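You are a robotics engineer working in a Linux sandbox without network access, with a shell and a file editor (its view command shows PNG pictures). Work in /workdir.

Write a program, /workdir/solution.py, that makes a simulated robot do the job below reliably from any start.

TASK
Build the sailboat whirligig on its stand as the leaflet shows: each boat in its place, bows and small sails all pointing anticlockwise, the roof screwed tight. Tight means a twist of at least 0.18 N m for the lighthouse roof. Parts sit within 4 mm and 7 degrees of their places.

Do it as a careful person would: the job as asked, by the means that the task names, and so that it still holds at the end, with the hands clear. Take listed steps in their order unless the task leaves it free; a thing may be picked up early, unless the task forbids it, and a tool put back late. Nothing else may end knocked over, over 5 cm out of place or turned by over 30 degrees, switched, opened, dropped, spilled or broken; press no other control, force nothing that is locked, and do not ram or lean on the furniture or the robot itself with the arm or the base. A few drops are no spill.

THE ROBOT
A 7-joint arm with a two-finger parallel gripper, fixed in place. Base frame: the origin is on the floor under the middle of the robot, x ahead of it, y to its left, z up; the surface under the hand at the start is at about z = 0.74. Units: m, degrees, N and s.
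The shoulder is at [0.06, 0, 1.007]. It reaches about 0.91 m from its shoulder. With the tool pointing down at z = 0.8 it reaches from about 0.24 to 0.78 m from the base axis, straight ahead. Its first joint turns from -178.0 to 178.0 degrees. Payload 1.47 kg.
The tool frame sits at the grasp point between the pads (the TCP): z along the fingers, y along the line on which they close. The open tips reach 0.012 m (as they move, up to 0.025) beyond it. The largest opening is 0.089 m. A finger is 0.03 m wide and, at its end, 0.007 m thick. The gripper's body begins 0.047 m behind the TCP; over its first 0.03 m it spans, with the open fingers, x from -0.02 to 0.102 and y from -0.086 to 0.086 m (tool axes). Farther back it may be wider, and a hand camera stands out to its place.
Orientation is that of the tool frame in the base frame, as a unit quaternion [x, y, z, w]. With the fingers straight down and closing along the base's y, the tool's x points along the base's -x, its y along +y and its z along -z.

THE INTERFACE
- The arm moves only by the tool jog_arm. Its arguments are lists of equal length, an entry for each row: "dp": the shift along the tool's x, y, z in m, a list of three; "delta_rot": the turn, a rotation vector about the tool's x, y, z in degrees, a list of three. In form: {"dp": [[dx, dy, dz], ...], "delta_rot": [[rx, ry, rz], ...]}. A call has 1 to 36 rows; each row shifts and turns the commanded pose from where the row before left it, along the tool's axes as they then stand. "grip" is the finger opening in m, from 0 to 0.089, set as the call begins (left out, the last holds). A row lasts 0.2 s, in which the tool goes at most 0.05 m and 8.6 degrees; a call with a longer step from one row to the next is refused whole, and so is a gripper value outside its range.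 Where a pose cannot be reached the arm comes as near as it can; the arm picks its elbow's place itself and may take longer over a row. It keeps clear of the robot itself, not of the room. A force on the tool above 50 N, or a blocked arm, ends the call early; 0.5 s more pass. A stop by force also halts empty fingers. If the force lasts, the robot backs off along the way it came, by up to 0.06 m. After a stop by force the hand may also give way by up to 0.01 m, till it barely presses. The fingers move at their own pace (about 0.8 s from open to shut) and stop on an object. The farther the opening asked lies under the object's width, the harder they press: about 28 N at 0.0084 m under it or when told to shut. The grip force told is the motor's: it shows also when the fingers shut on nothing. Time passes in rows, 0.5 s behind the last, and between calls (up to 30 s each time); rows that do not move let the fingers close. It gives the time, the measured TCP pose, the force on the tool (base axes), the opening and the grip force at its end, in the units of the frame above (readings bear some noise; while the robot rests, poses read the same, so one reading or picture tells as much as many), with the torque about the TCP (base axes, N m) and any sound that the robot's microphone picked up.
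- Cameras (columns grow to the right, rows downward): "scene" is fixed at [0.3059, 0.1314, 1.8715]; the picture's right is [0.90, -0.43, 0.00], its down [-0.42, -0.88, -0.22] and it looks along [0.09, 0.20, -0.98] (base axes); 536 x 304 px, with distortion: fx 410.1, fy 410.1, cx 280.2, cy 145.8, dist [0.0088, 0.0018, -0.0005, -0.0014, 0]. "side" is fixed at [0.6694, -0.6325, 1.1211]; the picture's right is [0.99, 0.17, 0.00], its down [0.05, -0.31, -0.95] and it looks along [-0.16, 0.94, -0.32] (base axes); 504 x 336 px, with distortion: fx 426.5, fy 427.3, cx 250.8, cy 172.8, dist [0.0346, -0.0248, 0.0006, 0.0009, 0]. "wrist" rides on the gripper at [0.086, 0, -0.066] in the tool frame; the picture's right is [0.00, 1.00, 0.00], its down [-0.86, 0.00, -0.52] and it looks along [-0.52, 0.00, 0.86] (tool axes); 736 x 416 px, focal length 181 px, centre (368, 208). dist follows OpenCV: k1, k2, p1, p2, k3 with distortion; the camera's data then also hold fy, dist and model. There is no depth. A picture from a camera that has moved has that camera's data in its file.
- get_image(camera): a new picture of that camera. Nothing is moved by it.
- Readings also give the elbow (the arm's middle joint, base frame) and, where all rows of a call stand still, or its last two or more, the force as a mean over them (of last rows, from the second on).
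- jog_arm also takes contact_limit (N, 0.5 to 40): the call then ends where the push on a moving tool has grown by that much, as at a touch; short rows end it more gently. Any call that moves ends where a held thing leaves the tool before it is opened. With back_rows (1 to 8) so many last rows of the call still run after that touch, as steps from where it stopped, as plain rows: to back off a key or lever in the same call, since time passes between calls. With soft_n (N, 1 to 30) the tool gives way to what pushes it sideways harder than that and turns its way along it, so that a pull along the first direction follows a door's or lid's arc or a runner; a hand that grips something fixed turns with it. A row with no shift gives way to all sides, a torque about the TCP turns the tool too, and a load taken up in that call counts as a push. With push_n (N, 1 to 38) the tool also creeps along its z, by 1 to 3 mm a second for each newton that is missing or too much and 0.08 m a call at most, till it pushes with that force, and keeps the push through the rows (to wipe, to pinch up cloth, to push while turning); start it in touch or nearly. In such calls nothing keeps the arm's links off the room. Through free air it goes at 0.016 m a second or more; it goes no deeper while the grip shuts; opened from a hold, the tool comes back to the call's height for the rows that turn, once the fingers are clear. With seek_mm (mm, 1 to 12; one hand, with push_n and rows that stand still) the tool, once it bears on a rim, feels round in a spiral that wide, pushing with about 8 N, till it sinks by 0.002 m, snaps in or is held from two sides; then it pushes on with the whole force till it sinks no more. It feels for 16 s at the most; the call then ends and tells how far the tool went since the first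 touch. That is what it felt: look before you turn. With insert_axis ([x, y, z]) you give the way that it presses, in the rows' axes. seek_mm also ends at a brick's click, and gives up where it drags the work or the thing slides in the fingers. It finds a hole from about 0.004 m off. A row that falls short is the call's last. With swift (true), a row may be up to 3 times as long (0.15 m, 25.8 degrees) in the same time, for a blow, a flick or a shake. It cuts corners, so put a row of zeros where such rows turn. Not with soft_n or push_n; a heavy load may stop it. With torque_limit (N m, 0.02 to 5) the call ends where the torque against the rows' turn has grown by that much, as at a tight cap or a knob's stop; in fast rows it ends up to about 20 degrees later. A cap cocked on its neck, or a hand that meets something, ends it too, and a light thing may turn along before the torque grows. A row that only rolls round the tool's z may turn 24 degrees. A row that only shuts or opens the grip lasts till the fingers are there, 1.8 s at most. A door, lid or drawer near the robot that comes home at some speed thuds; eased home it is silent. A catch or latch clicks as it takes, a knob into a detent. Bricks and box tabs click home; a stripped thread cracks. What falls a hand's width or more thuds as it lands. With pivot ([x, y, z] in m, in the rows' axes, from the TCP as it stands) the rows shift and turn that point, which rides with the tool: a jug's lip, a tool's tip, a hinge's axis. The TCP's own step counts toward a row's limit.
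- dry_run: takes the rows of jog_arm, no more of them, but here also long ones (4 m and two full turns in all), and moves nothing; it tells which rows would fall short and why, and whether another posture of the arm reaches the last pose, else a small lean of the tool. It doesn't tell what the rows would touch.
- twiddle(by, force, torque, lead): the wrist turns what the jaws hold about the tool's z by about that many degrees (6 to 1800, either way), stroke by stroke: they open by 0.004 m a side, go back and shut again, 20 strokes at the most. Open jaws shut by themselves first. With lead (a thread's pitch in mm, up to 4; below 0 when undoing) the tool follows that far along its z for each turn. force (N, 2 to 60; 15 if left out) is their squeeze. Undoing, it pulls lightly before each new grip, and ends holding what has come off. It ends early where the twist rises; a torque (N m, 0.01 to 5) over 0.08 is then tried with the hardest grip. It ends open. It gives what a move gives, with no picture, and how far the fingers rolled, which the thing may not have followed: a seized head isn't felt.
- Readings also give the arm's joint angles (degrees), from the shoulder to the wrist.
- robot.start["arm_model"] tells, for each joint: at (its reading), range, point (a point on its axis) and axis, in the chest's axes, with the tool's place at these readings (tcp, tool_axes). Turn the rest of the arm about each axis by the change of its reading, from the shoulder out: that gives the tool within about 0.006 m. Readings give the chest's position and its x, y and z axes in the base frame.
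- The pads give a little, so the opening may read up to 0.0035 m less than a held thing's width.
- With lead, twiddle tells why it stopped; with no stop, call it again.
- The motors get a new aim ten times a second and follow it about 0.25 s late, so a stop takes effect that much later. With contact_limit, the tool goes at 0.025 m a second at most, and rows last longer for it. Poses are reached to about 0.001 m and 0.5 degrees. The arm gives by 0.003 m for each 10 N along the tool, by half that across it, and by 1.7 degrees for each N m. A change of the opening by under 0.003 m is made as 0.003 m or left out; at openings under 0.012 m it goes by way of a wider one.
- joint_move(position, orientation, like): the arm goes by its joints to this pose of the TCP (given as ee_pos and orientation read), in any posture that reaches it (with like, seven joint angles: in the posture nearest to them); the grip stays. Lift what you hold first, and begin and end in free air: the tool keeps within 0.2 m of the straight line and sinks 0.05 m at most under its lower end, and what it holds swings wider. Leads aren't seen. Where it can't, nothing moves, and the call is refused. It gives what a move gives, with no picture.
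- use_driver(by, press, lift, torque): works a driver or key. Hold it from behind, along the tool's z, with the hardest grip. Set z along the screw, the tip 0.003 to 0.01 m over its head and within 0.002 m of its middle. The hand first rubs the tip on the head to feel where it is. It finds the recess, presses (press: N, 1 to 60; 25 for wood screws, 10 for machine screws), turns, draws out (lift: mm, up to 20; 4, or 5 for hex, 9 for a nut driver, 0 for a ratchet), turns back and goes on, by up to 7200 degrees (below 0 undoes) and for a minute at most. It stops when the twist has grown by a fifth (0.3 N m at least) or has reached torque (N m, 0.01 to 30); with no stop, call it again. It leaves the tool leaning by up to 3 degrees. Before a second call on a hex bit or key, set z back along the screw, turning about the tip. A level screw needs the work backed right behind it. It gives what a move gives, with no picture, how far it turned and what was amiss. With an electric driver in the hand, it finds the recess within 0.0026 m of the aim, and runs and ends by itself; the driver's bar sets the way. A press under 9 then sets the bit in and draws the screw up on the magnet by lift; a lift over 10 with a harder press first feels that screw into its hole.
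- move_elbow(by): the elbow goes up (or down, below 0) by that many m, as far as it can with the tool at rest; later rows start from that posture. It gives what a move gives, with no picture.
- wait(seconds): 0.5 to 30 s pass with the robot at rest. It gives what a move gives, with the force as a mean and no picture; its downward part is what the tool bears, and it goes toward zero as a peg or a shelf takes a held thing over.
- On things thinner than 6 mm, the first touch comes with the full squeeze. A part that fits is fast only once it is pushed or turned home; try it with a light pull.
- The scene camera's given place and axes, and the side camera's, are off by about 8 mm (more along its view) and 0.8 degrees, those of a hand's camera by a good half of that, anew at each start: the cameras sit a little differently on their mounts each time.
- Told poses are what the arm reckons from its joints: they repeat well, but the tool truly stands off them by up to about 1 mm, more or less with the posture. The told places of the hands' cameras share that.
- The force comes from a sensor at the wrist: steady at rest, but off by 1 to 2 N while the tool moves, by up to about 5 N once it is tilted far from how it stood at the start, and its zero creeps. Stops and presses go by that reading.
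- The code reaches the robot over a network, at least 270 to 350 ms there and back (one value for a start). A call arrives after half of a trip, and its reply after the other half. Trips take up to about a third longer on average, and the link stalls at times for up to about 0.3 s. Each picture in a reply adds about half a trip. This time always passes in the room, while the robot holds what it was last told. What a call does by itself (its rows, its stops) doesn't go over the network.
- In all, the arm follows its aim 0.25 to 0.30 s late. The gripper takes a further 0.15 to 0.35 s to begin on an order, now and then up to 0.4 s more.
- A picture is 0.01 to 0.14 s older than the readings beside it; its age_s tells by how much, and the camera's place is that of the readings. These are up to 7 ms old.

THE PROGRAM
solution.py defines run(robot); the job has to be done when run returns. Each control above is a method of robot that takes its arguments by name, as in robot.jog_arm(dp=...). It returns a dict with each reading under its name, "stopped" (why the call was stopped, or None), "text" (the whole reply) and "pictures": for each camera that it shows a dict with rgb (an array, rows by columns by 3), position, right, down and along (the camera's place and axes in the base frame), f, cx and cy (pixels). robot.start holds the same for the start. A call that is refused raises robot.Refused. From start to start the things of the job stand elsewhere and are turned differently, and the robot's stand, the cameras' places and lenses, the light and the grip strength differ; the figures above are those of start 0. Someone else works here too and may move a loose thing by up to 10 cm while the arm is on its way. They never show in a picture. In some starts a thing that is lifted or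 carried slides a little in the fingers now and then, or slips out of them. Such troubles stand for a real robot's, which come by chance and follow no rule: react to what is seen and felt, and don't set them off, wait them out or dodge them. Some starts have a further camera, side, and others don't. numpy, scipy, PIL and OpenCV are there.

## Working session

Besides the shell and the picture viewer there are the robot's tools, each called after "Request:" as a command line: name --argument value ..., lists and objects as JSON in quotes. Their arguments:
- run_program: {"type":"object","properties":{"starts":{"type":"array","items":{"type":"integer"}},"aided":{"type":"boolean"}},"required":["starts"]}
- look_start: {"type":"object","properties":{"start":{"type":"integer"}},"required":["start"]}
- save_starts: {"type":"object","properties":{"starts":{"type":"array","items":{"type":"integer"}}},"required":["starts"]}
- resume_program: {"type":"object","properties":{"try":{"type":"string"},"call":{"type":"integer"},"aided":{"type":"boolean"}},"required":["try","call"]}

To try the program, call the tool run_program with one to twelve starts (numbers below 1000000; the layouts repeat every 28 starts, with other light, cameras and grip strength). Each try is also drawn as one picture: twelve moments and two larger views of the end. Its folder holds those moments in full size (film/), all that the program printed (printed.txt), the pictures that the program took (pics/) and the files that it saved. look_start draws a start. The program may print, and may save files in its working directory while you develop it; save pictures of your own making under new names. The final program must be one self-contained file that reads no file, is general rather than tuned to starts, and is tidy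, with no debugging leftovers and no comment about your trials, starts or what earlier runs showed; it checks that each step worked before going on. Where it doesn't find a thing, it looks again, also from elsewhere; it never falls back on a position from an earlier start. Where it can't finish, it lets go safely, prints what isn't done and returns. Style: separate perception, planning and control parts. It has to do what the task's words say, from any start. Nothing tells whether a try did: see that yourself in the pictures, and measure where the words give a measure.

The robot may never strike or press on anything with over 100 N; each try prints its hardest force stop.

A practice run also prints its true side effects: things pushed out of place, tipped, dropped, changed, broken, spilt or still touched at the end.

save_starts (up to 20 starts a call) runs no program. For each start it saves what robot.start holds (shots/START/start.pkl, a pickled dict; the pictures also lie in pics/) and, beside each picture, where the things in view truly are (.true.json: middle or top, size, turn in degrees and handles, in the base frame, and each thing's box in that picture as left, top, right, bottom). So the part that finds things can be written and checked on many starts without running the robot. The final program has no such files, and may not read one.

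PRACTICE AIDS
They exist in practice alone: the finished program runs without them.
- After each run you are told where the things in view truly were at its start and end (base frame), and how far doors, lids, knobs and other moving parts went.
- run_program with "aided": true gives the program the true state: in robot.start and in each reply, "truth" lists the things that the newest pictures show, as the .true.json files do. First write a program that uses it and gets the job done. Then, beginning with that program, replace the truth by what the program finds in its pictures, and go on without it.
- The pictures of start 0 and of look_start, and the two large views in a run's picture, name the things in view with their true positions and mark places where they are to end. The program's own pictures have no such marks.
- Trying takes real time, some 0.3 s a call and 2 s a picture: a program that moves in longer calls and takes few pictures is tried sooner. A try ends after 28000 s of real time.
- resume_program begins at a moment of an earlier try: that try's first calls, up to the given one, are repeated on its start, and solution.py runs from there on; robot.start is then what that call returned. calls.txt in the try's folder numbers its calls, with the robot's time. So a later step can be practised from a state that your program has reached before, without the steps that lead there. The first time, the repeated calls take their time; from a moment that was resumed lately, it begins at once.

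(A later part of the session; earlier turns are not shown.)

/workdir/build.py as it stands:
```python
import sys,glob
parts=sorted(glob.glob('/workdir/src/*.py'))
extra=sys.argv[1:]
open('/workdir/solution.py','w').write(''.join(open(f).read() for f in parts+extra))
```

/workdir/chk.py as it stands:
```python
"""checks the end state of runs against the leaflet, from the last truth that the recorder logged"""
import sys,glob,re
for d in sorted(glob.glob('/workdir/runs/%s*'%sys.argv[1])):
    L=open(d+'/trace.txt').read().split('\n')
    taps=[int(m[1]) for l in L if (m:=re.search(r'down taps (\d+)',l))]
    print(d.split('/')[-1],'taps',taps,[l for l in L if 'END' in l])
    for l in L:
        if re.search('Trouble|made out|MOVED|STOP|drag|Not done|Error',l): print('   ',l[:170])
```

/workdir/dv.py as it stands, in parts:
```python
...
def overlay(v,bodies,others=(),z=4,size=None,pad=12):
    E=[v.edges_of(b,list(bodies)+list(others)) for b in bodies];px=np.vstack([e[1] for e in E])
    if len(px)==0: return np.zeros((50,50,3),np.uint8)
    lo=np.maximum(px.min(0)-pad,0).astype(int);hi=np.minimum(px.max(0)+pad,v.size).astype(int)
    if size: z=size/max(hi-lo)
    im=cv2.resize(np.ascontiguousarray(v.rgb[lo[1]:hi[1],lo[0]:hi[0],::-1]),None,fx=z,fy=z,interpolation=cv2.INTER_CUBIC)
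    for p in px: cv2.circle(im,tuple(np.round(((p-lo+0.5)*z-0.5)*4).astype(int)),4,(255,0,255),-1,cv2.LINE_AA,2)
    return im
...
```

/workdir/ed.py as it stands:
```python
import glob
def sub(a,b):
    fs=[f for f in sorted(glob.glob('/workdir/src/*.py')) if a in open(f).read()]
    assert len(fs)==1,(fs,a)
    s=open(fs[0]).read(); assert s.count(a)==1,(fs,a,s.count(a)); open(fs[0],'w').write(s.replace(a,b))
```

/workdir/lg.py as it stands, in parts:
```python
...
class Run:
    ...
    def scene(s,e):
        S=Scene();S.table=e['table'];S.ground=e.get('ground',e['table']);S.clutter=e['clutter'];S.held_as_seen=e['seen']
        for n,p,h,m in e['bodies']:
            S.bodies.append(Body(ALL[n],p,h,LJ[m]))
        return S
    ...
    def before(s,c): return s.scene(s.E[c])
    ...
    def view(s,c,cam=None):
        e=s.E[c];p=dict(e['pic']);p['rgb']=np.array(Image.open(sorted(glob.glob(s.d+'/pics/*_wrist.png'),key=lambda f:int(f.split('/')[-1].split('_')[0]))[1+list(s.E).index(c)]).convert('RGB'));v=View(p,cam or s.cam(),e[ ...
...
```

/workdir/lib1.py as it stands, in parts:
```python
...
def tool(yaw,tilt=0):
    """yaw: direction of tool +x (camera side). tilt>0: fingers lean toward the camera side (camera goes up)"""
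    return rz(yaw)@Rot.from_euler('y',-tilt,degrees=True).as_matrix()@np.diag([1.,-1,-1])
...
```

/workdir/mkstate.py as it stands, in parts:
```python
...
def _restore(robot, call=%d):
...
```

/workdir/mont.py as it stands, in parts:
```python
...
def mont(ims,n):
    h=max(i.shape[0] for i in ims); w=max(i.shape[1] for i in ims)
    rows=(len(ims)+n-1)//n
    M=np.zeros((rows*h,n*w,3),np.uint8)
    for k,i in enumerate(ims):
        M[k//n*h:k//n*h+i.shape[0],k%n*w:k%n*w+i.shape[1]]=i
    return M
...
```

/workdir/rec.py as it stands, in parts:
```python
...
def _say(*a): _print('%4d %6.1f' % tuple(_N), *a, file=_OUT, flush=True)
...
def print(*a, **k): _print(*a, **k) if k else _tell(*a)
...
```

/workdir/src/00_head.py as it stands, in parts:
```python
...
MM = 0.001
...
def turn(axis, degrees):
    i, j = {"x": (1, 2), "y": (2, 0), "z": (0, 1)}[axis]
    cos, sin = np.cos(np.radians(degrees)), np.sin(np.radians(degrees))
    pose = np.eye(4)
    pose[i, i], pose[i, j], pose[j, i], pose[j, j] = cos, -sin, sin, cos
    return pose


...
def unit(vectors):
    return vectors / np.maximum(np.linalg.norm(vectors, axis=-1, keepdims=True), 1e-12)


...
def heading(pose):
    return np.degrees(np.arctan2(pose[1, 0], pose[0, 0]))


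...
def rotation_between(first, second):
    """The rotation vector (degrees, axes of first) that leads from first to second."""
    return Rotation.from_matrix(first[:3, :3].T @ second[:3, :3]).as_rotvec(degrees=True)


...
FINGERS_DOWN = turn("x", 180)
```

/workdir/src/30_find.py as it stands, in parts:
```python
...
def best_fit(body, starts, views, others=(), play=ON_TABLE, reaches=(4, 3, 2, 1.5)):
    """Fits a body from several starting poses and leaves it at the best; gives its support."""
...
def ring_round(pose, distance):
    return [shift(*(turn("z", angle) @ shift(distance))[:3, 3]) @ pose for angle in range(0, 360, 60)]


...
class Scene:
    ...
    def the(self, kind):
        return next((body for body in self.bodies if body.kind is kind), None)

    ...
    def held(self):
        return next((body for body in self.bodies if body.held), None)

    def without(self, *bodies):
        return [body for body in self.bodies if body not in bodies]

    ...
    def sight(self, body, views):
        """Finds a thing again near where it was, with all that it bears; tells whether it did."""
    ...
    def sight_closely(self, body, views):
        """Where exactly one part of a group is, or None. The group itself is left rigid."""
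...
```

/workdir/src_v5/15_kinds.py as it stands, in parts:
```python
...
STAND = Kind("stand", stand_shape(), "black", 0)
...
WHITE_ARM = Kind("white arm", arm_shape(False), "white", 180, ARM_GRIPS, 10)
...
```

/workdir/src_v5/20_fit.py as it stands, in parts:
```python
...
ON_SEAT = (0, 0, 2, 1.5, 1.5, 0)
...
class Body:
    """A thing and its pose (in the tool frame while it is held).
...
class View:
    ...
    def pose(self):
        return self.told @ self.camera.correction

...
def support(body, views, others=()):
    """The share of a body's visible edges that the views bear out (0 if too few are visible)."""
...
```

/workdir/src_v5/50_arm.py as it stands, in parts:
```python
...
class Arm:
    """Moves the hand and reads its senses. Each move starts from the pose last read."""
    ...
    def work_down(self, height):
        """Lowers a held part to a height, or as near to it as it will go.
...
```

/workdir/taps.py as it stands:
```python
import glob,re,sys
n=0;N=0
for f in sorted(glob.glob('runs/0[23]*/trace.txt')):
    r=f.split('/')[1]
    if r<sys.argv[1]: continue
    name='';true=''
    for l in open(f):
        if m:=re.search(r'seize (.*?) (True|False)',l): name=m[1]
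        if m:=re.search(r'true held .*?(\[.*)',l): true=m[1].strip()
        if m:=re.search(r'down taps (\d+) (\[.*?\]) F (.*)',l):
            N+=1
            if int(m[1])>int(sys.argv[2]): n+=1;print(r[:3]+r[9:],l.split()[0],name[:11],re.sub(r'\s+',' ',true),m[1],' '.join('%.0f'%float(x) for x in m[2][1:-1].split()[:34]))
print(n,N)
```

```bash
cd /workdir; export OMP_NUM_THREADS=1 OPENBLAS_NUM_THREADS=1; python3 chk.py 034 | cut -c1-170; awk '$1>=255 && $1<=400' runs/034_start68/trace.txt | cut -c1-260 | head -50
```

```text
034_start62 taps [1, 1, 1, 2, 1, 1, 1, 1, 1, 8, 1, 1, 1, 1, 1, 1] [' 378 1062.5 END cpu 99 real 744']
034_start68 taps [1, 1, 1, 9, 1, 1, 1, 1, 1, 1, 1, 30, 2, 3, 1, 1, 4] [' 500 1371.9 END cpu 187 real 997']
     334  914.2 Trouble: the green hull didn't go onto the white arm.
034_start69 taps [1, 1, 1, 1, 1, 1, 2, 1, 1, 1, 1, 1, 2, 1, 1, 1] [' 430 1255.1 END cpu 163 real 903']
      28   91.3 MOVED whirligig stand [0.635 0.096 0.834] [0.607 0.179 0.834] 21.0 18.0 0
      34  108.1 Trouble: the stand isn't where it was.
034_start70 taps [30, 30, 1, 30, 1, 1, 1, 1, 1, 1, 1, 1, 1, 2, 1, 1, 1] [' 593 1486.8 END cpu 178 real 1034']
     438 1047.8 MOVED blue boat hull [ 0.511 -0.443  0.752] [ 0.608 -0.457  0.752] 174.0 175.0 0
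034_start71 taps [2, 2, 1, 1, 31, 1, 3, 2, 1, 1, 2, 1, 1, 1, 3, 1] [' 615 1614.6 END cpu 189 real 1074']
      43  148.3 STOP jog_arm stopped in row 5: the held thing left the tool; the commanded pose is now the measured one
      43  148.3 Trouble: stopped in row 5: the held thing left the tool; the commanded pose is now the measured one.
      80  252.5 made out brass disc lead [ 0.687 -0.072  0.744] 0.90 ('', array([ 0.688, -0.073,  0.744]), 0) true ([0.687, -0.073, 0.744], 0)
     174  479.5 MOVED black tower piece [ 0.496 -0.554  0.757] [ 0.408 -0.542  0.757] 15.0 18.0 0
     178  485.2 Trouble: the black tower piece isn't where it was.
     218  587.0 made out black tower piece lead [ 0.408 -0.541  0.757] 0.74 ('', array([ 0.408, -0.541,  0.757]), 0) true ([0.408, -0.542, 0.757], 0)
     421 1118.7 STOP jog_arm stopped in row 6: the held thing left the tool; the commanded pose is now the measured one
     421 1118.7 Trouble: stopped in row 6: the held thing left the tool; the commanded pose is now the measured one.
     460 1215.0 made out blue hull lead [ 0.406 -0.417  0.752] 0.83 ('', array([ 0.406, -0.418,  0.752]), 0) true ([0.406, -0.418, 0.752], 0)
034_start72 taps [1, 1, 1, 1, 2, 1, 1, 1, 2, 1, 1, 1, 3, 4, 1, 1] [' 437 1206.4 END cpu 132 real 812']
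     223  657.8 STOP jog_arm stopped in row 7: the held thing left the tool; the commanded pose is now the measured one
     223  657.8 Trouble: stopped in row 7: the held thing left the tool; the commanded pose is now the measured one.
     261  758.6 made out red hull lead [ 0.329 -0.303  0.752] 0.91 ('', array([ 0.329, -0.303,  0.752]), 0) true ([0.329, -0.304, 0.752], 0)
 257  776.2    true held orange boat hull [ 1.2 -0.2 -0.4] 0
 257  776.2  sight stand True [ 1.4  0.2 -0. ] [0.  0.  0.5] 0.71 0.49
 257  776.2  closely teal arm [-2.2 -0.2  0. ] [ 0.  0. -0.] 0.91
 257  776.2  held True [ 0.6 -0.1  0. ] [0. 0. 0.] free [-0.5 -0.1  0.1] [-0.4 -0.8 -0. ] 0.76 [ 16  -3  42 136   2  46 143]
 259  785.6  down taps 1 [0.3] F [-0.1, 0.4, 0.1]
 259  785.6  let go [-0.3  0.1  0.3] [0.1 0.1 0.1] F [-0.1, 0.4, 0.1]
 263  791.1  sight stand True [0.3 0.3 0. ] [0. 0. 0.] 0.66 0.50
 263  791.1  mounted orange hull 0.3 yaw 3.0
 266  803.6  sight green hull True [ 1.4  0.3 -0. ] [ 0.   0.  -0.9] 0.86 0.95
 269  809.4  sight green hull True [-0.4  0.3 -0. ] [ 0.   0.  -0.1] 0.83 0.91
 271  812.1  seize green hull True off [-0.3 -0.6  0. ] [ 0.  -0.3 -0.4] bias [-0.1  0.   0.7] [0.3 0.3 0. ] w 0.0361 tilt 0 [-11  48  16  82 -15  53  34]
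 274  818.9    true held green boat hull [0.3 0.5 0.6] 0
 274  818.9  sight stand True [ 1.1 -1.7 -0. ] [0. 0. 0.] 0.25 0.56
 274  818.9  closely white arm [ 2.5 -2.7  0. ] [ 0.   0.  -1.3] 0.53
 274  818.9  held True [0.1 0.1 0. ] [0. 0. 0.] free [-0.4 -0.1  0.1] [-0.1 -0.4 -0. ] 0.89 [ -7  -6  33 139   4  46  19]
 334  914.2  down taps 30 [15.5 15.5 15.5 15.6 15.5 15.6 15.3 15.6 15.5 15.5 15.6 15.6 15.6 15.6 15.3 15.6 15.3 15.4 15.4 15.4 15.5 15.6 15.5 15.3 15.6 15.5 15.4 15.6 15.5 15.5] F [-0.1, 0.6, 0.9]
 334  914.2 Trouble: the green hull didn't go onto the white arm.
 335  916.0   . wait None [ -4   6  32 132  -5  43  30] 0.0361 [0.453, 0.2064, 0.8489]
 339  925.6   . joint_move None [ 29 -10   1 101   0  89   0] 0.0361 [0.4239, 0.2098, 1.1306]
 342  936.9  let go [ 0.6 -0.1  0.5] [ 0.2  0.1 -0. ] F [0.1, 0.7, 0.6]
 344  940.2 set down
 345  942.1   . wait None [ 12   2  -1 144   0  33  62] 0.0459 [0.446, 0.0776, 0.8077]
 349  952.5   . joint_move None [ 11 -10  -1 101   0  89   0] 0.0459 [0.4739, 0.0732, 1.13]
 362  981.3   . move_elbow None [ 59  25  34  79 -17  56   9] 0.0885 [0.1188, 0.6775, 1.0807]
 373 1006.5  mounted red hull -0.3 yaw 2.4
 373 1006.5  mounted blue hull -0.7 yaw 2.4
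 373 1006.5  mounted orange hull -0.0 yaw 2.4
 373 1006.5  mounted sail 2.0 yaw 2.4
 373 1006.5  mounted sail 0.4 yaw 2.4
 373 1006.5  mounted sail 0.5 yaw 2.4
 373 1006.5  mounted sail 0.7 yaw 2.4
 376 1026.6  sight green hull True [-1.2  1.1 -0. ] [0. 0. 0.] 0.87 0.95
 379 1032.1  sight green hull True [-0.2  0.3  0. ] [ 0.   0.  -0.3] 0.81 0.85
 381 1034.6  seize green hull True off [-0.3 -0.6  0.5] [-0.   0.   0.1] bias [-0.4 -0.   0.6] [-0.1 -0.4 -0. ] w 0.0361 tilt 0 [  3   8   8 145  -2  27  63]
 384 1040.6    true held green boat hull [0.  0.2 0.1] 0
 384 1040.6  sight stand True [ 2.9 -0.5  0. ] [0.  0.  0.7] 0.31 0.61
 384 1040.6  closely white arm [-3.2 -0.   0. ] [ 0.   0.  -1.3] 0.87
 384 1040.6  held True [ 0.1 -0.   0. ] [0. 0. 0.] free [ 0.1  0.1 -0.2] [-0.1  0.2  0. ] 0.90 [ 12  -6  13 140   2  46  22]
 388 1052.8  down taps 2 [5.1 0.1] F [-0.2, 0.9, 0.7]
 388 1052.8  let go [-1.1  1.   0.1] [ 0.1 -0.4  0.3] F [-0.2, 0.9, 0.7]
 392 1058.3  sight stand True [-0.2  0.   0. ] [0.  0.  0.1] 0.38 0.52
 392 1058.3  mounted green hull -0.4 yaw 3.2
 396 1079.1   . move_elbow None [ 57  58  21  46   8  64 -67] 0.0227 [0.2857, 0.7206, 0.912]
 397 1079.1  sight rack True [-0.5  0.3  0. ] [0. 0. 0.] 0.90 0.95
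 397 1079.1  closely sail [ 0.4 -0.1 -0. ] [ 0.   0.  -0.1] 0.81
 397 1079.1  sight sail True [-0.5  0.3  0. ] [0. 0. 0.] 0.80 0.54
 400 1084.8  sight rack True [-0.3 -0.1  0. ] [ 0.  0. -0.] 0.87 0.95
 400 1084.8  closely sail [-0.4  0.1  0. ] [ 0.   0.  -0.6] 0.84
 400 1084.8  sight sail True [-0.2 -0.1  0. ] [ 0.  0. -0.] 0.80 0.29
```

```bash
cd /workdir; export OMP_NUM_THREADS=1 OPENBLAS_NUM_THREADS=1; awk '$1>=28 && $1<=260' runs/034_start70/trace.txt | cut -c1-250 | head -48; echo;  grep -B5 -A3 'taps 31' runs/034_start71/trace.txt | cut -c1-260; python3 - <<'E'
from lg import *
R=Run('034_start68'); v=R.view(274); S=R.before(274); print([ (t['name'],t['centre'],t['yaw']) for t in R.E[274]['truth'] if 'arm' in t['name'] or 'stand' in t['name']])
S.sight(S.the(STAND),[v]); a=S.the(WHITE_ARM); print(a.pose[:3,3],heading(a.pose))
p=S.sight_closely(a,[v]); print(p[:3,3],heading(p))
im1=overlay(v,[Body(WHITE_ARM,p)],S.without(a),size=700)
im0=cv2.resize(v.rgb[:,:,::-1],None,fx=1.3,fy=1.3)
cv2.imwrite('v/a.png',mont([im0,im1],2))
E
```

```text
  34  106.8 cal [-0.006 -0.139 -0.058] [-3.259  1.461  8.45 ] []
  37  141.8  sight brass disc True [ 1.2 -0.7  0. ] [0. 0. 0.] 0.74 0.93
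  40  147.3  sight brass disc True [-0.2 -0.2  0. ] [0. 0. 0.] 0.67 0.87
  42  149.9  seize brass disc True off [-0.2  0.9  0.6] [ 0. -0. -0.] bias [-1.2  0.2  1.2] [-0.1 -1.5  0. ] w 0.0557 tilt 0 [ -5   8  -1 147   0  25  -5]
  45  156.3    true held brass bearing disc [ 0.   0.  -0.3] 0
  45  156.3  sight stand True [ 0.  -0.9  0. ] [0. 0. 0.] 0.78 0.70
  45  156.3  closely stand [ 0. -0.  0.] [0. 0. 0.] 0.77
  45  156.3  held True [-0.   0.1  0. ] [0. 0. 0.] free [ 0.1  0.2 -0.3] [ 0.1 -0.1 -0. ] 0.74 [  2  -6   6 122   1  64  -8]
 105  255.9  down taps 30 [58.6 58.8 58.8 59.2 58.7 58.9 58.8 58.6 59.1 58.6 58.6 59.4 58.6 58.6 58.6 58.9 58.6 58.6 58.6 60.1 58.9 59.1 59.6 60.5 58.8 58.5 58.7 58.7 58.7 -1.3] F [-0.3, 0.2, -1.5]
 105  255.9  let go [ 0.2  0.  78.7] F [-0.3, 0.2, -1.5]
 109  262.2  sight stand True [-0.3 -0.3  0. ] [0. 0. 0.] 0.75 0.77
 109  262.2  mounted brass disc 0.1 yaw -0.0
 109  262.2 in the way ['white tower piece', 'red hull'] yaw 27.742064664628572
 112  267.2  sight white tower piece True [1.2 0.3 0. ] [0. 0. 0.] 0.79 0.78
 115  273.0  sight white tower piece True [0.4 0.  0. ] [0. 0. 0.] 0.69 0.74
 117  276.0  seize white tower piece True off [ 1.1 -0.5 -0.6] [ 0.5  0.  -0.2] bias [-1.2  0.5  1.1] [ 0.1  1.1 -0. ] w 0.0463 tilt 0 [ -3  26  -1 113   0  41  -4]
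 121  285.9  let go [ 0.7 -0.1  0.3] F [-0.3, 0.2, 0.2]
 123  289.0 set down
 126  294.4  sight red hull True [ 0.6 -1.3  0. ] [0.  0.  0.1] 0.74 0.95
 129  300.1  sight red hull True [-0.2  0.1  0. ] [ 0.   0.  -0.1] 0.74 0.93
 131  302.8  seize red hull True off [ 0.2 -0.1  0. ] [0.  0.3 0.1] bias [-1.2  0.2  1.1] [-0.6 -1.  -0. ] w 0.036 tilt 0 [  6  -6   6 162   2  24   0]
 135  315.2  let go [ 0.1 -0.2  0.3] [ 0. -0. -0.] F [-0.5, -0.2, 0.6]
 137  318.4 set down
 140  327.6  sight teal arm True [0.5 0.  0. ] [0. 0. 0.] 0.89 0.97
 143  333.2  sight teal arm True [-0.8  0.2  0. ] [0.  0.  0.1] 0.85 0.98
 145  336.0  seize teal arm True off [-1.5 -0.2  0.1] [ 0.  -0.3 -0. ] bias [-1.2  0.3  1. ] [ 0.4  0.5 -0. ] w 0.0281 tilt 0 [ 17  24  10 122  -7  34  39]
 148  342.3    true held teal cross arm [0.  0.5 0.6] 0
 148  342.3  sight stand True [0.3 0.1 0. ] [ 0.  0. -0.] 0.76 0.75
 148  342.3  closely stand [0.1 0.  0. ] [0. 0. 0.] 0.76
 148  342.3  held True [0.2 0.3 0. ] [0. 0. 0.] free [-0.2  0.1  0.5] [ 0.1 -0.1 -0. ] 0.78 [  5  -4   2 119   0  65 -20]
 208  436.4  down taps 30 [55.9 55.9 55.8 55.6 55.8 56.  56.1 56.  56.  56.  56.  55.9 55.6 56.1 55.7 56.  56.8 55.8 56.  55.9 55.9 56.  55.8 56.  56.2 56.1 55.9 55.8 55.9 55.9] F [2.3, 2.1, 0.0]
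 208  436.4  let go [ -0.7   0.  130.9] F [2.3, 2.1, 0.0]
 209  438.0   ! ['heard: thud']
 212  441.6  sight stand True [-0.5 -0.2  0. ] [0.  0.  0.2] 0.74 0.71
 212  441.6  mounted teal arm -0.7 yaw 28.0
 215  448.6  sight white arm True [-1.1 -0.3  0. ] [0. 0. 0.] 0.84 0.92
 218  454.1  sight white arm True [-0.3  0.2  0. ] [ 0.  0. -0.] 0.96 0.93
 220  456.4  seize white arm True off [ 0.2 -0.1 -0.1] [0.1 0.2 0.3] bias [-0.1  0.3  0.4] [ 0.  1. -0.] w 0.0281 tilt 0 [ 23  21  16 128 -11  33  49]
 223  464.3    true held white cross arm [-0.2  0.2 -0.1] 0
 223  464.3  sight stand True [-0.8  0.5  0. ] [ 0.  0. -0.] 0.72 0.65
 223  464.3  closely stand [-0.1  0.   0. ] [0. 0. 0.] 0.73
 223  464.3  held True [0.  0.3 0. ] [0. 0. 0.] free [-0.9  0.1  0.8] [-0.1  0.2 -0. ] 0.77 [  7  -9   8 124   2  65  76]
 226  476.9  down taps 1 [-1.3] F [-0.7, 0.3, -0.2]
 226  476.9  let go [ 0.7  0.3 73.7] F [-0.7, 0.3, -0.2]
 230  483.0  sight stand True [ 0.1 -0.4 -0. ] [ 0.  0. -0.] 0.78 0.57
 230  483.0  mounted white arm 3.9 yaw 27.9

 226  616.9  seize black tower piece True off [-1.   0.1 -0.4] [ 0.2 -0.1  0.2] bias [ 0.1 -0.1 -0.5] [ 0.3 -0.8  0. ] w 0.0389 tilt 0 [-59  46   2  81  -2  53   6]
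 229  625.4    true held black tower piece [0.6 0.  0.5] 0
 229  625.4  sight stand True [-2.2 -4.2 -0. ] [0.  0.  0.7] 0.90 0.73
 229  625.4  closely stand [-0.1 -0.1  0. ] [0. 0. 0.] 0.91
 229  625.4  held True [0.  0.1 0. ] [0. 0. 0.] free [-0. -0. -0.] [ 0.1 -0.2 -0. ] 0.82 [-34  -4  21 117   2  67  -9]
 292  727.1  down taps 31 [67.3  3.5  3.7  3.7  3.7  3.7  3.5  3.8  3.8  3.9  3.8  3.7  3.9  3.9  3.8  3.8  3.8  3.8  3.8  5.2  4.7  3.9  5.3  7.   7.1  4.6  4.2  5.7  4.1  4.6  4.3] F [-1.5, -0.6, 0.0]
 292  727.1  let go [-0.4 -0.7  4.3] F [-1.5, -0.6, 0.0]
 296  732.9  sight stand True [ 0.  -0.1 -0. ] [ 0.   0.  -0.2] 0.89 0.68
 296  732.9  mounted black tower piece 0.5 yaw -18.8
[('whirligig stand', [0.443, 0.33, 0.834], -47.0), ('teal cross arm', [0.443, 0.33, 0.804], -177.0), ('white cross arm', [0.443, 0.33, 0.804], -89.0)]
[0.4464 0.3301 0.788 ] 93.03479293176261
[0.4489 0.3274 0.788 ] 91.72571490872606
```

View /workdir/v/a.png

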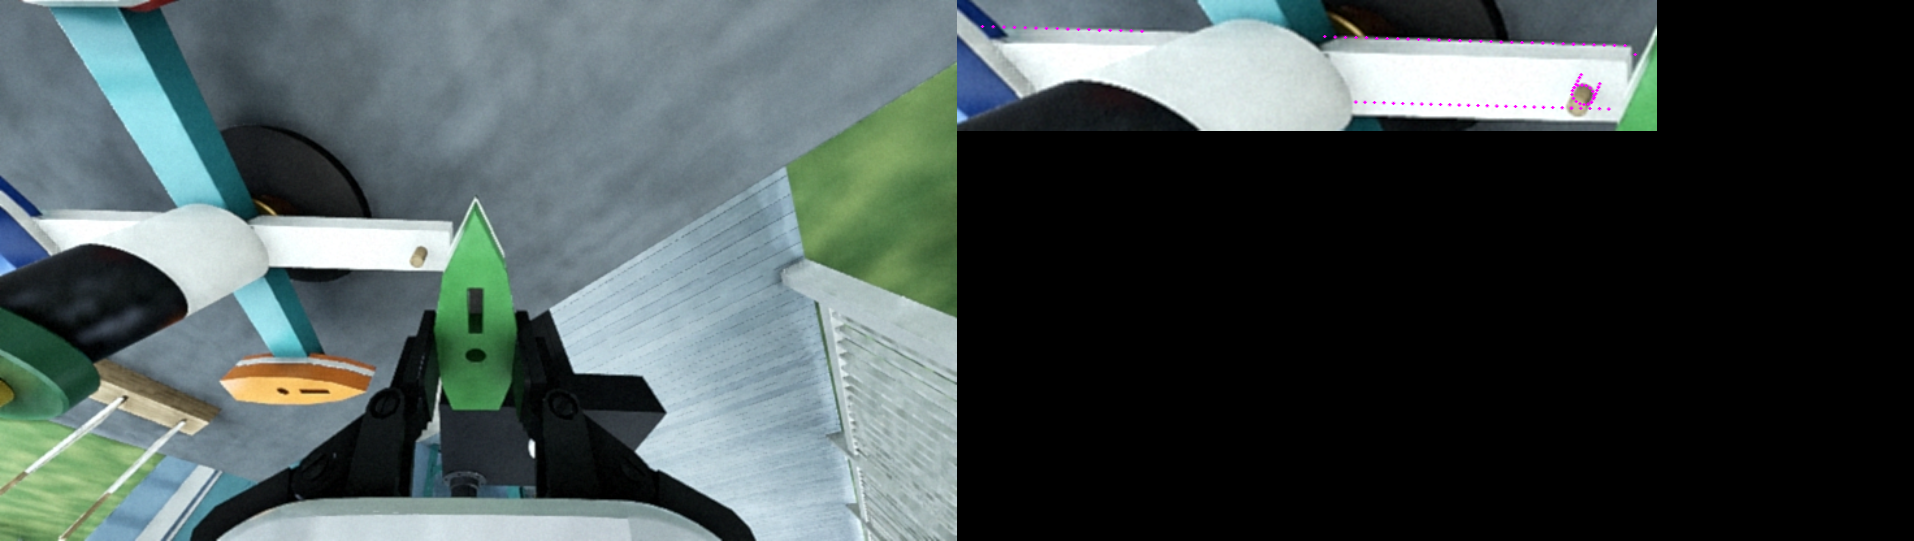

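```bash
cd /workdir; export OMP_NUM_THREADS=1 OPENBLAS_NUM_THREADS=1; sed -n 44,56p runs/034_start70/calls.txt | cut -c1-260; cat mkstate.py; cat exp/e14.py; python3 taps.py 029 12 2>&1 | cut -c1-230 | head -40
```

```text
44 156.3 s jog_arm
45 156.6 s get_image
46 159.8 s jog_arm
47 162.8 s jog_arm
48 164.2 s jog_arm
49 165.8 s jog_arm
50 167.2 s jog_arm
51 168.8 s jog_arm
52 170.3 s jog_arm
53 171.8 s jog_arm
54 173.2 s jog_arm
55 175.0 s jog_arm
56 176.4 s jog_arm
# writes exp/state.py: the scene of a run at a call, for resumed experiments
import sys,pickle,base64
from lg import *
R=Run(sys.argv[1]);c=int(sys.argv[2])
e=next(e for e in R.L if e['call']>c or 'pic' not in e)
st=pickle.load(open('/workdir/shots/%d/start.pkl'%(R.k%28),'rb'))
d=dict(bodies=[(n,p.tolist(),h,m) for n,p,h,m in e['bodies']],error=e['error'].tolist(),grey=e['grey'].tolist(),table=e['table'].tolist(),ground=e.get('ground',e['table']).tolist(),clutter=e['clutter'].round(3).tolist(),seen=None if e['seen'] is None else e['seen'].tolist(),
  start={k:st[k] for k in ('arm_model','chest axes','chest position')})
open('exp/state.py','w').write('''
_STATE = %r
def _restore(robot, call=%d):
    for k, v in _STATE['start'].items(): robot.start.setdefault(k, v)
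    b = Builder(robot); s = b.scene; K = {k.name: k for k in Scene.SEARCH_ORDER + [SAIL]}; _N[0] = call
    s.bodies = [Body(K[n], np.array(p), h, _JOINTS[m], _JOINTS[m] in LEAFLET_JOINTS) for n, p, h, m in _STATE['bodies']]
    s.table, s.ground, s.clutter = np.float32(_STATE['table']), np.float32(_STATE['ground']), np.array(_STATE['clutter']).reshape(-1, 3)
    s.held_as_seen = None if _STATE['seen'] is None else np.array(_STATE['seen'])
    c = b.arm.camera; c.error = np.array(_STATE['error']); c.correction = twist(c.error); c.grey = np.float32(_STATE['grey'])
    b.calibrated = True; b.roof_tight = bool(s.at(HULL_JOINTS[0]))
    return b
'''%(d,c))
def _run(robot):
    b = _restore(robot)
    try: b.assemble(); b.withdraw()
    except Trouble as t:
        _tell('Trouble', t); b.withdraw(); b.build()
    _tell('open', b.open_steps())
02956 479 orange hull [-1.7 -0.7 0.8] 0 27 19 6 6 6 6 6 6 6 6 7 6 6 6 8 6 8 6 6 8 6 8 10 6 7 8 8 9
02957 136 white tower [-0.2 -0.4 7.1] 1 18 44 36 38 40 42 43 45 46 49 49 32 21 24 10 12 15 17 -2
02957 314 blue hull [-0.1 -0.1 0. ] 0 27 18 4 4 4 4 4 4 4 4 4 4 4 4 6 4 4 4 4 4 5 5 8 6 7 7 8 7
02959 76 brass disc [-0. 1.2 0.3] 0 15 28 29 28 28 4 7 7 9 9 8 10 10 11 7 -2
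02960 165 white tower [ 2.3 -0.2 -0.1] 0 28 92 88 83 84 86 87 88 88 89 89 91 90 84 82 84 86 87 88 89 89 90 90 92 92 93 93 93 93
02960 402 black tower [ 2.2 -0.7 -0.3] 0 22 77 75 77 77 76 77 68 68 68 68 68 51 45 47 47 48 48 49 50 41 30 0
02961 75 brass disc [-0.1 0.6 0.8] 0 14 30 30 26 27 22 23 24 27 20 19 20 21 21 -1
02961 598 sail [ 0.1 0.2 -0.7] 0 26 4 2 2 3 3 2 2 2 2 2 2 2 2 2 2 2 2 2 2 2 2 2 2 2 3 2
03362 302 white arm [ 2.7 -0.3 0.5] 0 16 56 56 56 55 56 56 56 56 56 56 55 56 56 56 56 -2
03362 512 lantern bea [ 1.7 -0.3 0.8] 0 26 33 33 34 33 33 33 33 33 33 34 24 24 24 24 26 26 26 27 25 24 24 28 24 24 5 2
03362 567 roof [ 1.7 -0.3 0.8] 0 20 6 6 6 6 6 6 6 6 6 6 6 6 6 6 6 6 6 5 5 0
03362 1168 sail [2.5 0.7 0.7] 1 30 4 5 5 7 4 5 4 6 4 6 4 4 5 4 5 6 6 7 6 7 4 4 5 5 6 6 5 4 6 4
03365 138 teal arm [-1.2 0.4 0.7] 0 30 56 56 56 56 56 56 59 58 58 56 56 58 56 57 56 56 57 58 55 56 56 57 58 57 58 56 56 57 56 56
03365 291 lantern bea [-0.1 0.1 -0.3] 0 30 24 24 26 26 26 24 24 24 26 26 26 24 24 25 24 25 24 27 27 27 27 26 24 24 24 24 24 24 25 25
03367 119 brass disc [-0.9 0.3 0.1] 0 30 60 59 60 60 59 59 60 60 60 59 60 60 60 59 60 60 59 60 59 59 59 60 60 60 59 60 60 60 59 -3
03367 544 sail [-0.5 -0.8 0.3] 2 30 4 5 4 4 4 4 5 4 4 4 4 4 4 4 4 4 4 4 4 4 4 4 4 4 4 4 4 4 5 5
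03468 334 green hull [0.3 0.5 0.6] 0 30 16 16 16 16 16 16 15 16 16 16 16 16 16 16 15 16 15 15 15 15 16 16 16 15 16 16 15 16 16 16
03470 105 brass disc [ 0. 0. -0.3] 0 30 59 59 59 59 59 59 59 59 59 59 59 59 59 59 59 59 59 59 59 60 59 59 60 60 59 58 59 59 59 -1
03470 208 teal arm [0. 0.5 0.6] 0 30 56 56 56 56 56 56 56 56 56 56 56 56 56 56 56 56 57 56 56 56 56 56 56 56 56 56 56 56 56 56
03470 293 white arm [-0.2 0.2 -0.1] 0 30 4 4 4 4 4 4 4 4 4 4 4 4 4 4 4 4 4 4 4 4 4 4 4 4 4 5 6 4 4 4
03471 292 black tower [0.6 0. 0.5] 0 31 67 4 4 4 4 4 4 4 4 4 4 4 4 4 4 4 4 4 4 5 5 4 5 7 7 5 4 6 4 5 4
21 290
```

```bash
cd /workdir; export OMP_NUM_THREADS=1 OPENBLAS_NUM_THREADS=1; python3 mkstate.py 034_start70 45; cat > exp/e20.py <<'E'
def _run(robot):
    b = _restore(robot, 46); a = b.arm; t0 = a.tool.copy()
    _say('start', t0[:3, 3], 'stand', b.scene.the(STAND).pose[:3, 3], 'part', (a.tool @ b.scene.held.pose)[:3, 3], 'tilt', rotation_between(FINGERS_DOWN, turn('z', -heading(t0)) @ t0))
    j = Arm._jog
    def jog(self, poses, *x, **k):
        r = j(self, poses, *x, **k)
        T = [t for t in _LAST.get('truth') or () if 'brass' in t['name']]
        _say('aim', ((poses[-1] - t0)[:3, 3] / MM).round(1), 'got', ((self.tool - t0)[:3, 3] / MM).round(1), rotation_between(t0, self.tool).round(1), self.force, _LAST['ft_torque'], bool(r))
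        return r
    Arm._jog = jog
    a.work_down(t0[2, 3] - 74 * MM)
E
python3 build.py rec.py exp/state.py exp/e20.py
```

```text
(no output)
```

Request:
resume_program --try "034_start70" --call 46 --aided true

```text
start 70: the program ran to its end; ended at 160 s after 0 calls; force stops 0; side effects: wg bearing is still touched; picture: runs/035_start70/film.png
truly, at the start (base frame, m): whirligig stand middle [0.516, 0.104, 0.834], turned 6.0 degrees; brass bearing disc middle [0.441, -0.036, 0.744], turned 106.0 degrees; teal cross arm middle [0.506, 0.226, 0.756], turned -7.0 degrees; white cross arm middle [0.424, 0.301, 0.756], turned -2.0 degrees; red boat hull middle [0.348, 0.057, 0.752], turned -169.0 degrees; wooden sail middle [0.395, 0.424, 0.81], turned -85.0 degrees; blue boat hull middle [0.511, -0.443, 0.752], turned 174.0 degrees; wooden sail middle [0.465, 0.43, 0.81], turned -85.0 degrees; orange boat hull middle [0.415, -0.188, 0.752], turned 171.0 degrees; wooden sail middle [0.535, 0.437, 0.81], turned -85.0 degrees; green boat hull middle [0.348, -0.381, 0.752], turned 173.0 degrees; wooden sail middle [0.604, 0.443, 0.81], turned -85.0 degrees; white tower piece middle [0.595, -0.04, 0.762], turned -108.0 degrees; black tower piece middle [0.622, -0.194, 0.757], turned -9.0 degrees; gallery disc middle [0.296, -0.235, 0.744], turned -52.0 degrees; lantern bead middle [0.712, -0.339, 0.751], turned -87.0 degrees
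truly, at the end (base frame, m): whirligig stand middle [0.516, 0.104, 0.834], turned 6.0 degrees; brass bearing disc middle [0.516, 0.103, 0.938], turned 121.0 degrees; teal cross arm middle [0.506, 0.226, 0.756], turned -7.0 degrees; white cross arm middle [0.424, 0.301, 0.756], turned -2.0 degrees; red boat hull middle [0.348, 0.057, 0.752], turned -169.0 degrees; wooden sail middle [0.395, 0.424, 0.81], turned -85.0 degrees; blue boat hull middle [0.511, -0.443, 0.752], turned 174.0 degrees; wooden sail middle [0.465, 0.43, 0.81], turned -85.0 degrees; orange boat hull middle [0.415, -0.188, 0.752], turned 171.0 degrees; wooden sail middle [0.535, 0.437, 0.81], turned -85.0 degrees; green boat hull middle [0.348, -0.381, 0.752], turned 173.0 degrees; wooden sail middle [0.604, 0.443, 0.81], turned -85.0 degrees; white tower piece middle [0.595, -0.04, 0.762], turned -108.0 degrees; black tower piece middle [0.622, -0.194, 0.757], turned -9.0 degrees; gallery disc middle [0.296, -0.235, 0.744], turned -52.0 degrees; lantern bead middle [0.712, -0.339, 0.751], turned -87.0 degrees
                                            ^^^^^^^^^^^^^^^^^
AttributeError: 'NoneType' object has no attribute 'pose'
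```

```bash
cd /workdir; cut -c1-150 runs/035*/trace.txt | head -70
```

```text
  46    0.0 Traceback (most recent call last):
  File "solution.py", line 2348, in run
    try: _run(_Robot(robot))
         ~~~~^^^^^^^^^^^^^^^
  File "solution.py", line 2365, in _run
    _say('start', t0[:3, 3], 'stand', b.scene.the(STAND).pose[:3, 3], 'part', (a.tool @ b.scene.held.pose)[:3, 3], 'tilt', rotation_between(FINGERS_DO
                                                                                        ^^^^^^^^^^^^^^^^^
AttributeError: 'NoneType' object has no attribute 'pose'

  46    0.0 END cpu 1 real 0
```

```bash
cd /workdir; export OMP_NUM_THREADS=1 OPENBLAS_NUM_THREADS=1; python3 mkstate.py 034_start70 44; python3 build.py rec.py exp/state.py exp/e20.py
```

```text
(no output)
```

Request:
resume_program --try "034_start70" --call 46 --aided true

```text
start 70: the program ran to its end; ended at 190 s after 15 calls; force stops 0; side effects: wg bearing is still touched; picture: runs/036_start70/film.png
truly, at the start (base frame, m): whirligig stand middle [0.516, 0.104, 0.834], turned 6.0 degrees; brass bearing disc middle [0.441, -0.036, 0.744], turned 106.0 degrees; teal cross arm middle [0.506, 0.226, 0.756], turned -7.0 degrees; white cross arm middle [0.424, 0.301, 0.756], turned -2.0 degrees; red boat hull middle [0.348, 0.057, 0.752], turned -169.0 degrees; wooden sail middle [0.395, 0.424, 0.81], turned -85.0 degrees; blue boat hull middle [0.511, -0.443, 0.752], turned 174.0 degrees; wooden sail middle [0.465, 0.43, 0.81], turned -85.0 degrees; orange boat hull middle [0.415, -0.188, 0.752], turned 171.0 degrees; wooden sail middle [0.535, 0.437, 0.81], turned -85.0 degrees; green boat hull middle [0.348, -0.381, 0.752], turned 173.0 degrees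; wooden sail middle [0.604, 0.443, 0.81], turned -85.0 degrees; white tower piece middle [0.595, -0.04, 0.762], turned -108.0 degrees; black tower piece middle [0.622, -0.194, 0.757], turned -9.0 degrees; gallery disc middle [0.296, -0.235, 0.744], turned -52.0 degrees; lantern bead middle [0.712, -0.339, 0.751], turned -87.0 degrees
truly, at the end (base frame, m): whirligig stand middle [0.516, 0.104, 0.834], turned 6.0 degrees; brass bearing disc middle [0.516, 0.104, 0.861], turned 121.0 degrees; teal cross arm middle [0.506, 0.226, 0.756], turned -7.0 degrees; white cross arm middle [0.424, 0.301, 0.756], turned -2.0 degrees; red boat hull middle [0.348, 0.057, 0.752], turned -169.0 degrees; wooden sail middle [0.395, 0.424, 0.81], turned -85.0 degrees; blue boat hull middle [0.511, -0.443, 0.752], turned 174.0 degrees; wooden sail middle [0.465, 0.43, 0.81], turned -85.0 degrees; orange boat hull middle [0.415, -0.188, 0.752], turned 171.0 degrees; wooden sail middle [0.535, 0.437, 0.81], turned -85.0 degrees; green boat hull middle [0.348, -0.381, 0.752], turned 173.0 degrees; wooden sail middle [0.604, 0.443, 0.81], turned -85.0 degrees; white tower piece middle [0.595, -0.04, 0.762], turned -108.0 degrees; black tower piece middle [0.622, -0.194, 0.757], turned -9.0 degrees; gallery disc middle [0.296, -0.235, 0.744], turned -52.0 degrees; lantern bead middle [0.712, -0.339, 0.751], turned -87.0 degrees
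```

```bash
cd /workdir; cut -c1-150 runs/036*/trace.txt | head -70
```

```text
  46    0.0 start [0.516 0.104 0.959] stand [0.516 0.104 0.74 ] part [0.516 0.104 0.934] tilt [ 0.099  0.129 -0.   ]
  47  162.8 aim [  0.    0.  -75.5] got [  0.9   0.2 -15.3] [-0.   0.1 -0. ] [-0.7 -0.2 -0.1] [0.04, -0.07, 0.0] True
  48  164.2 aim [ -0.8   0.  -13.3] got [  0.1   0.2 -13.4] [-0.1 -0.1 -0. ] [ 2.7  1.5 -2.4] [0.03, -0.12, 0.0] False
  49  165.8 aim [ -0.8   0.  -75.5] got [  0.    0.3 -15.2] [-0.1  0.1 -0. ] [ 3.5  1.9 -2.5] [0.02, -0.08, 0.0] True
  50  167.2 aim [ -0.4   0.7 -13.2] got [ -0.3   0.  -14.5] [-0.1  0.1  0. ] [ 4.6  0.9 -2.9] [0.02, -0.13, 0.0] False
  51  168.8 aim [ -0.4   0.7 -75.5] got [  0.    0.3 -15.2] [-0.1  0.1 -0. ] [ 3.4  1.6 -2.2] [0.04, -0.13, 0.01] True
  52  170.3 aim [  0.3   1.  -13.2] got [  0.    0.4 -14.3] [ 0.2 -0.3  0. ] [ 5.   0.9 -2.7] [0.02, -0.15, 0.01] False
  53  171.8 aim [  0.3   1.  -75.5] got [  0.1   0.3 -15.2] [ 0.2 -0.3  0. ] [ 1.4  0.4 -1.5] [0.03, -0.07, 0.01] True
  54  173.3 aim [ -0.4  -0.7 -13.2] got [ -0.6   0.3 -13.5] [0.1 0.  0. ] [ 4.8  1.3 -3. ] [-0.01, -0.16, 0.01] False
  55  174.8 aim [ -0.4  -0.7 -75.5] got [ -0.3   0.2 -14.4] [0.1 0.4 0. ] [ 2.8  1.1 -2.5] [0.04, -0.09, 0.0] True
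  56  176.3 aim [  0.4  -0.4 -12.7] got [ -0.2   0.2 -12.2] [-0.2 -0.1  0. ] [ 3.2  1.4 -3. ] [0.03, -0.11, 0.01] False
  57  177.8 aim [  0.4  -0.4 -75.5] got [ -0.3   0.3 -14.3] [-0.2 -0.3  0. ] [ 3.   1.7 -2.7] [0.01, -0.14, 0.01] True
  58  179.2 aim [  0.4   0.7 -12.7] got [ -0.1   0.1 -11.9] [-0.2 -0.3  0. ] [ 3.3  1.7 -3. ] [0.02, -0.12, 0.0] False
  59  180.7 aim [  0.4   0.7 -75.5] got [ -0.1   0.  -15.4] [ 0.  -0.1  0. ] [ 1.5  0.7 -2.1] [0.01, -0.01, 0.01] True
  60  182.2 aim [  1.1   1.  -13.4] got [  0.7   0.7 -12.5] [ 0.  -0.1  0. ] [-0.2  0.  -1.6] [0.0, -0.04, 0.01] False
  61  189.7 aim [  1.1   1.  -75.5] got [  1.    0.8 -76.8] [ 0.  -0.1  0. ] [-0.4 -0.1 -1.6] [0.01, -0.07, 0.01] False
  61  189.7  down taps 8 [58.7 58.8 58.8 58.8 59.6 59.7 58.6 -2.8] F [-0.4, -0.1, -1.6]
  61  189.7 END cpu 1 real 14
```

```bash
cd /workdir; export OMP_NUM_THREADS=1 OPENBLAS_NUM_THREADS=1; python3 - <<'E'
from ed import sub
sub('''                place = place + 0.8 * MM * unit(push)
''','''                place = (self.tool - start)[:2, 3] + (1.4 if taps % 4 else 0.7) * MM * unit(push)
''')
E
cat > exp/e20.py <<'E'
def _run(robot):
    b = _restore(robot, 46); a = b.arm; t0 = a.tool.copy()
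    _say('start', t0[:3, 3], 'F', a.force)
    j = Arm._jog
    def jog(self, poses, *x, **k):
        r = j(self, poses, *x, **k)
        _say('aim', ((poses[-1] - t0)[:3, 3] / MM).round(1), 'got', ((self.tool - t0)[:3, 3] / MM).round(1), rotation_between(t0, self.tool).round(1), self.force, _LAST['ft_torque'], bool(r))
        return r
    Arm._jog = jog
    a.work_down(t0[2, 3] - 71 * MM)
E
python3 mkstate.py 034_start70 147; python3 build.py rec.py exp/state.py exp/e20.py; sed -n 148,152p runs/034_start70/calls.txt
```

```text
148 342.6 s get_image
149 346.0 s jog_arm
150 348.9 s jog_arm
151 350.4 s jog_arm
152 352.0 s jog_arm
```

Request:
resume_program --try "034_start70" --call 149 --aided true

```text
start 70: the program ran to its end; ended at 364 s after 7 calls; force stops 0; side effects: wg arm0 is still touched; picture: runs/037_start70/film.png
truly, at the start (base frame, m): whirligig stand middle [0.516, 0.104, 0.834], turned 6.0 degrees; brass bearing disc middle [0.441, -0.036, 0.744], turned 106.0 degrees; teal cross arm middle [0.506, 0.226, 0.756], turned -7.0 degrees; white cross arm middle [0.424, 0.301, 0.756], turned -2.0 degrees; red boat hull middle [0.348, 0.057, 0.752], turned -169.0 degrees; wooden sail middle [0.395, 0.424, 0.81], turned -85.0 degrees; blue boat hull middle [0.511, -0.443, 0.752], turned 174.0 degrees; wooden sail middle [0.465, 0.43, 0.81], turned -85.0 degrees; orange boat hull middle [0.415, -0.188, 0.752], turned 171.0 degrees; wooden sail middle [0.535, 0.437, 0.81], turned -85.0 degrees; green boat hull middle [0.348, -0.381, 0.752], turned 173.0 degrees; wooden sail middle [0.604, 0.443, 0.81], turned -85.0 degrees; white tower piece middle [0.595, -0.04, 0.762], turned -108.0 degrees; black tower piece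 middle [0.622, -0.194, 0.757], turned -9.0 degrees; gallery disc middle [0.296, -0.235, 0.744], turned -52.0 degrees; lantern bead middle [0.712, -0.339, 0.751], turned -87.0 degrees
truly, at the end (base frame, m): whirligig stand middle [0.516, 0.104, 0.834], turned 6.0 degrees; brass bearing disc middle [0.516, 0.103, 0.784], turned 114.0 degrees; teal cross arm middle [0.515, 0.104, 0.877], turned 28.0 degrees; white cross arm middle [0.424, 0.301, 0.756], turned -2.0 degrees; red boat hull middle [0.397, -0.283, 0.752], turned -175.0 degrees; wooden sail middle [0.395, 0.424, 0.81], turned -85.0 degrees; blue boat hull middle [0.511, -0.443, 0.752], turned 174.0 degrees; wooden sail middle [0.465, 0.43, 0.81], turned -85.0 degrees; orange boat hull middle [0.415, -0.188, 0.752], turned 171.0 degrees; wooden sail middle [0.535, 0.437, 0.81], turned -85.0 degrees; green boat hull middle [0.348, -0.381, 0.752], turned 173.0 degrees; wooden sail middle [0.604, 0.443, 0.81], turned -85.0 degrees; white tower piece middle [0.563, -0.135, 0.762], turned -123.0 degrees; black tower piece middle [0.622, -0.194, 0.757], turned -9.0 degrees; gallery disc middle [0.296, -0.235, 0.744], turned -52.0 degrees; lantern bead middle [0.712, -0.339, 0.751], turned -87.0 degrees
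```

```bash
cd /workdir; cut -c1-150 runs/037*/trace.txt | head -70
```

```text
  46    0.0 start [0.517 0.104 0.96 ] F [-0.6  0.3 -0.7]
  47  348.8 aim [  0.    0.  -72.5] got [  0.6   0.3 -14.5] [0. 0. 0.] [-0.8  0.2  0.5] [-0.05, -0.09, 0.0] True
  48  350.3 aim [ -0.8   0.  -12.5] got [ -0.2   0.2 -12.7] [-0.1  0.2 -0. ] [ 2.   1.3 -0.7] [0.01, -0.18, 0.0] False
  49  351.8 aim [ -0.8   0.  -72.5] got [ -0.2   0.3 -14.5] [-0.   0.1 -0. ] [0.  0.4 0.7] [-0.01, -0.13, 0.0] True
  50  353.3 aim [ -0.4   0.7 -12.5] got [ -0.4   0.5 -13.2] [-0.1  0.2 -0. ] [ 2.5  1.8 -1.4] [0.0, -0.17, 0.0] False
  51  354.9 aim [ -0.4   0.7 -72.5] got [ -0.5   0.5 -14.4] [-0.1  0.3 -0. ] [1.9 1.5 0. ] [0.0, -0.19, 0.0] True
  52  356.3 aim [  0.8   1.1 -12.4] got [ -0.2   0.6 -12.9] [-0.2 -0.5 -0.1] [ 0.7  0.4 -0.9] [-0.01, -0.1, 0.0] False
  53  363.4 aim [  0.8   1.1 -72.5] got [ -0.1   0.9 -73. ] [-0.1 -0.  -0.1] [-0.7  0.2 -0.5] [-0.03, -0.12, 0.0] False
  53  363.4  down taps 4 [56.5 56.5 56.6 -2. ] F [-0.7, 0.2, -0.5]
  53  363.4 END cpu 1 real 12
```

```bash
cd /workdir; export OMP_NUM_THREADS=1 OPENBLAS_NUM_THREADS=1; grep -h closely runs/0{25,28,29,33,34}*/trace.txt | awk '{n=$4; if ($5=="arm") n="arm"; if ($5=="hull") n="hull"; v=$NF; if (v=="None") v=0; c[n]++; h[n" "int(v*10)]++} END {for (k in h) print k, h[k]}' | sort | tr '\n' ';'; echo; grep closely runs/0{25,28,29,33,34}*/trace.txt | awk '$NF<0.68' | grep -v 'closely sail' | cut -c6-130 | head -40
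```

```text
arm 5 4;arm 7 3;arm 8 45;arm 9 52;hull 7 1;hull 8 21;hull 9 81;rack 9 15;sail 5 1;sail 7 27;sail 8 160;sail 9 28;stand 6 2;stand 7 20;stand 8 127;stand 9 63;
028_start42/trace.txt: 328  918.6  closely white arm [ 0.3 -0.3  0. ] [0.  0.  0.9] 0.50
029_start61/trace.txt: 434 1238.9  closely white arm [-0.2  0.1  0. ] [0.  0.  0.1] 0.58
034_start68/trace.txt: 274  818.9  closely white arm [ 2.5 -2.7  0. ] [ 0.   0.  -1.3] 0.53
034_start72/trace.txt: 293  850.8  closely white arm [ 0.3 -0.1  0. ] [0.  0.  0.3] 0.50
```

```bash
cd /workdir; export OMP_NUM_THREADS=1 OPENBLAS_NUM_THREADS=1; python3 - <<'E'
from ed import sub
sub('''        starts, play = [body.pose], (0, 0, 0) + ON_SEAT[3:]
        if body.kind.symmetry:
            starts += [body.pose @ turn("z", yaw) for yaw in (-2, 2)] + ring_round(body.pose, 2.5 * MM)
            play = ON_SEAT
        merit = best_fit(probe, starts, views, self.without(body), play, (3, 2, 1.5, 1.5))
''','''        play = ON_SEAT if body.kind.symmetry else (0, 0, 0) + ON_SEAT[3:]
        for spread in (1, 2):
            starts = [probe.pose]
            if body.kind.symmetry:
                starts += [body.pose @ turn("z", spread * yaw) for yaw in (-2, 2)]
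                starts += ring_round(body.pose, spread * 2.5 * MM)
            merit = best_fit(probe, starts, views, self.without(body), play, (3, 2, 1.5, 1.5))
            if merit > 0.7:
                break
''')
E
python3 - <<'E'
from lg import *
ims=[]
for r,c in (('034_start68',274),('028_start42',328),('029_start61',434),('034_start72',293)):
    R=Run(r); v=R.view(c); S=R.before(c); t=[t for t in R.E[c]['truth'] if 'white cross' in t['name']][0]
    S.sight(S.the(STAND),[v]); a=S.the(WHITE_ARM)
    p=S.sight_closely(a,[v]); print(r,t['centre'],t['yaw'],'group',a.pose[:3,3],round(heading(a.pose),1),'close',p[:3,3],round(heading(p),1),round(support(Body(WHITE_ARM,p),[v],S.without(a)),2))
    ims.append(overlay(v,[Body(WHITE_ARM,p)],S.without(a),size=700))
cv2.imwrite('v/a.png',mont(ims,2))
E
```

```text
034_start68 [0.443, 0.33, 0.804] -89.0 group [0.4464 0.3301 0.788 ] 93.0 close [0.4427 0.3303 0.788 ] 91.7 0.91
028_start42 [0.516, 0.104, 0.804] -63.0 group [0.5143 0.1031 0.788 ] 115.8 close [0.519  0.1079 0.788 ] 116.9 0.54
029_start61 [0.382, 0.387, 0.804] 160.0 group [0.3817 0.3851 0.788 ] 159.6 close [0.3818 0.385  0.788 ] 159.8 0.58
034_start72 [0.398, -0.06, 0.804] -65.0 group [ 0.3971 -0.0588  0.788 ] 115.2 close [ 0.4006 -0.0537  0.788 ] 115.4 0.6
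```

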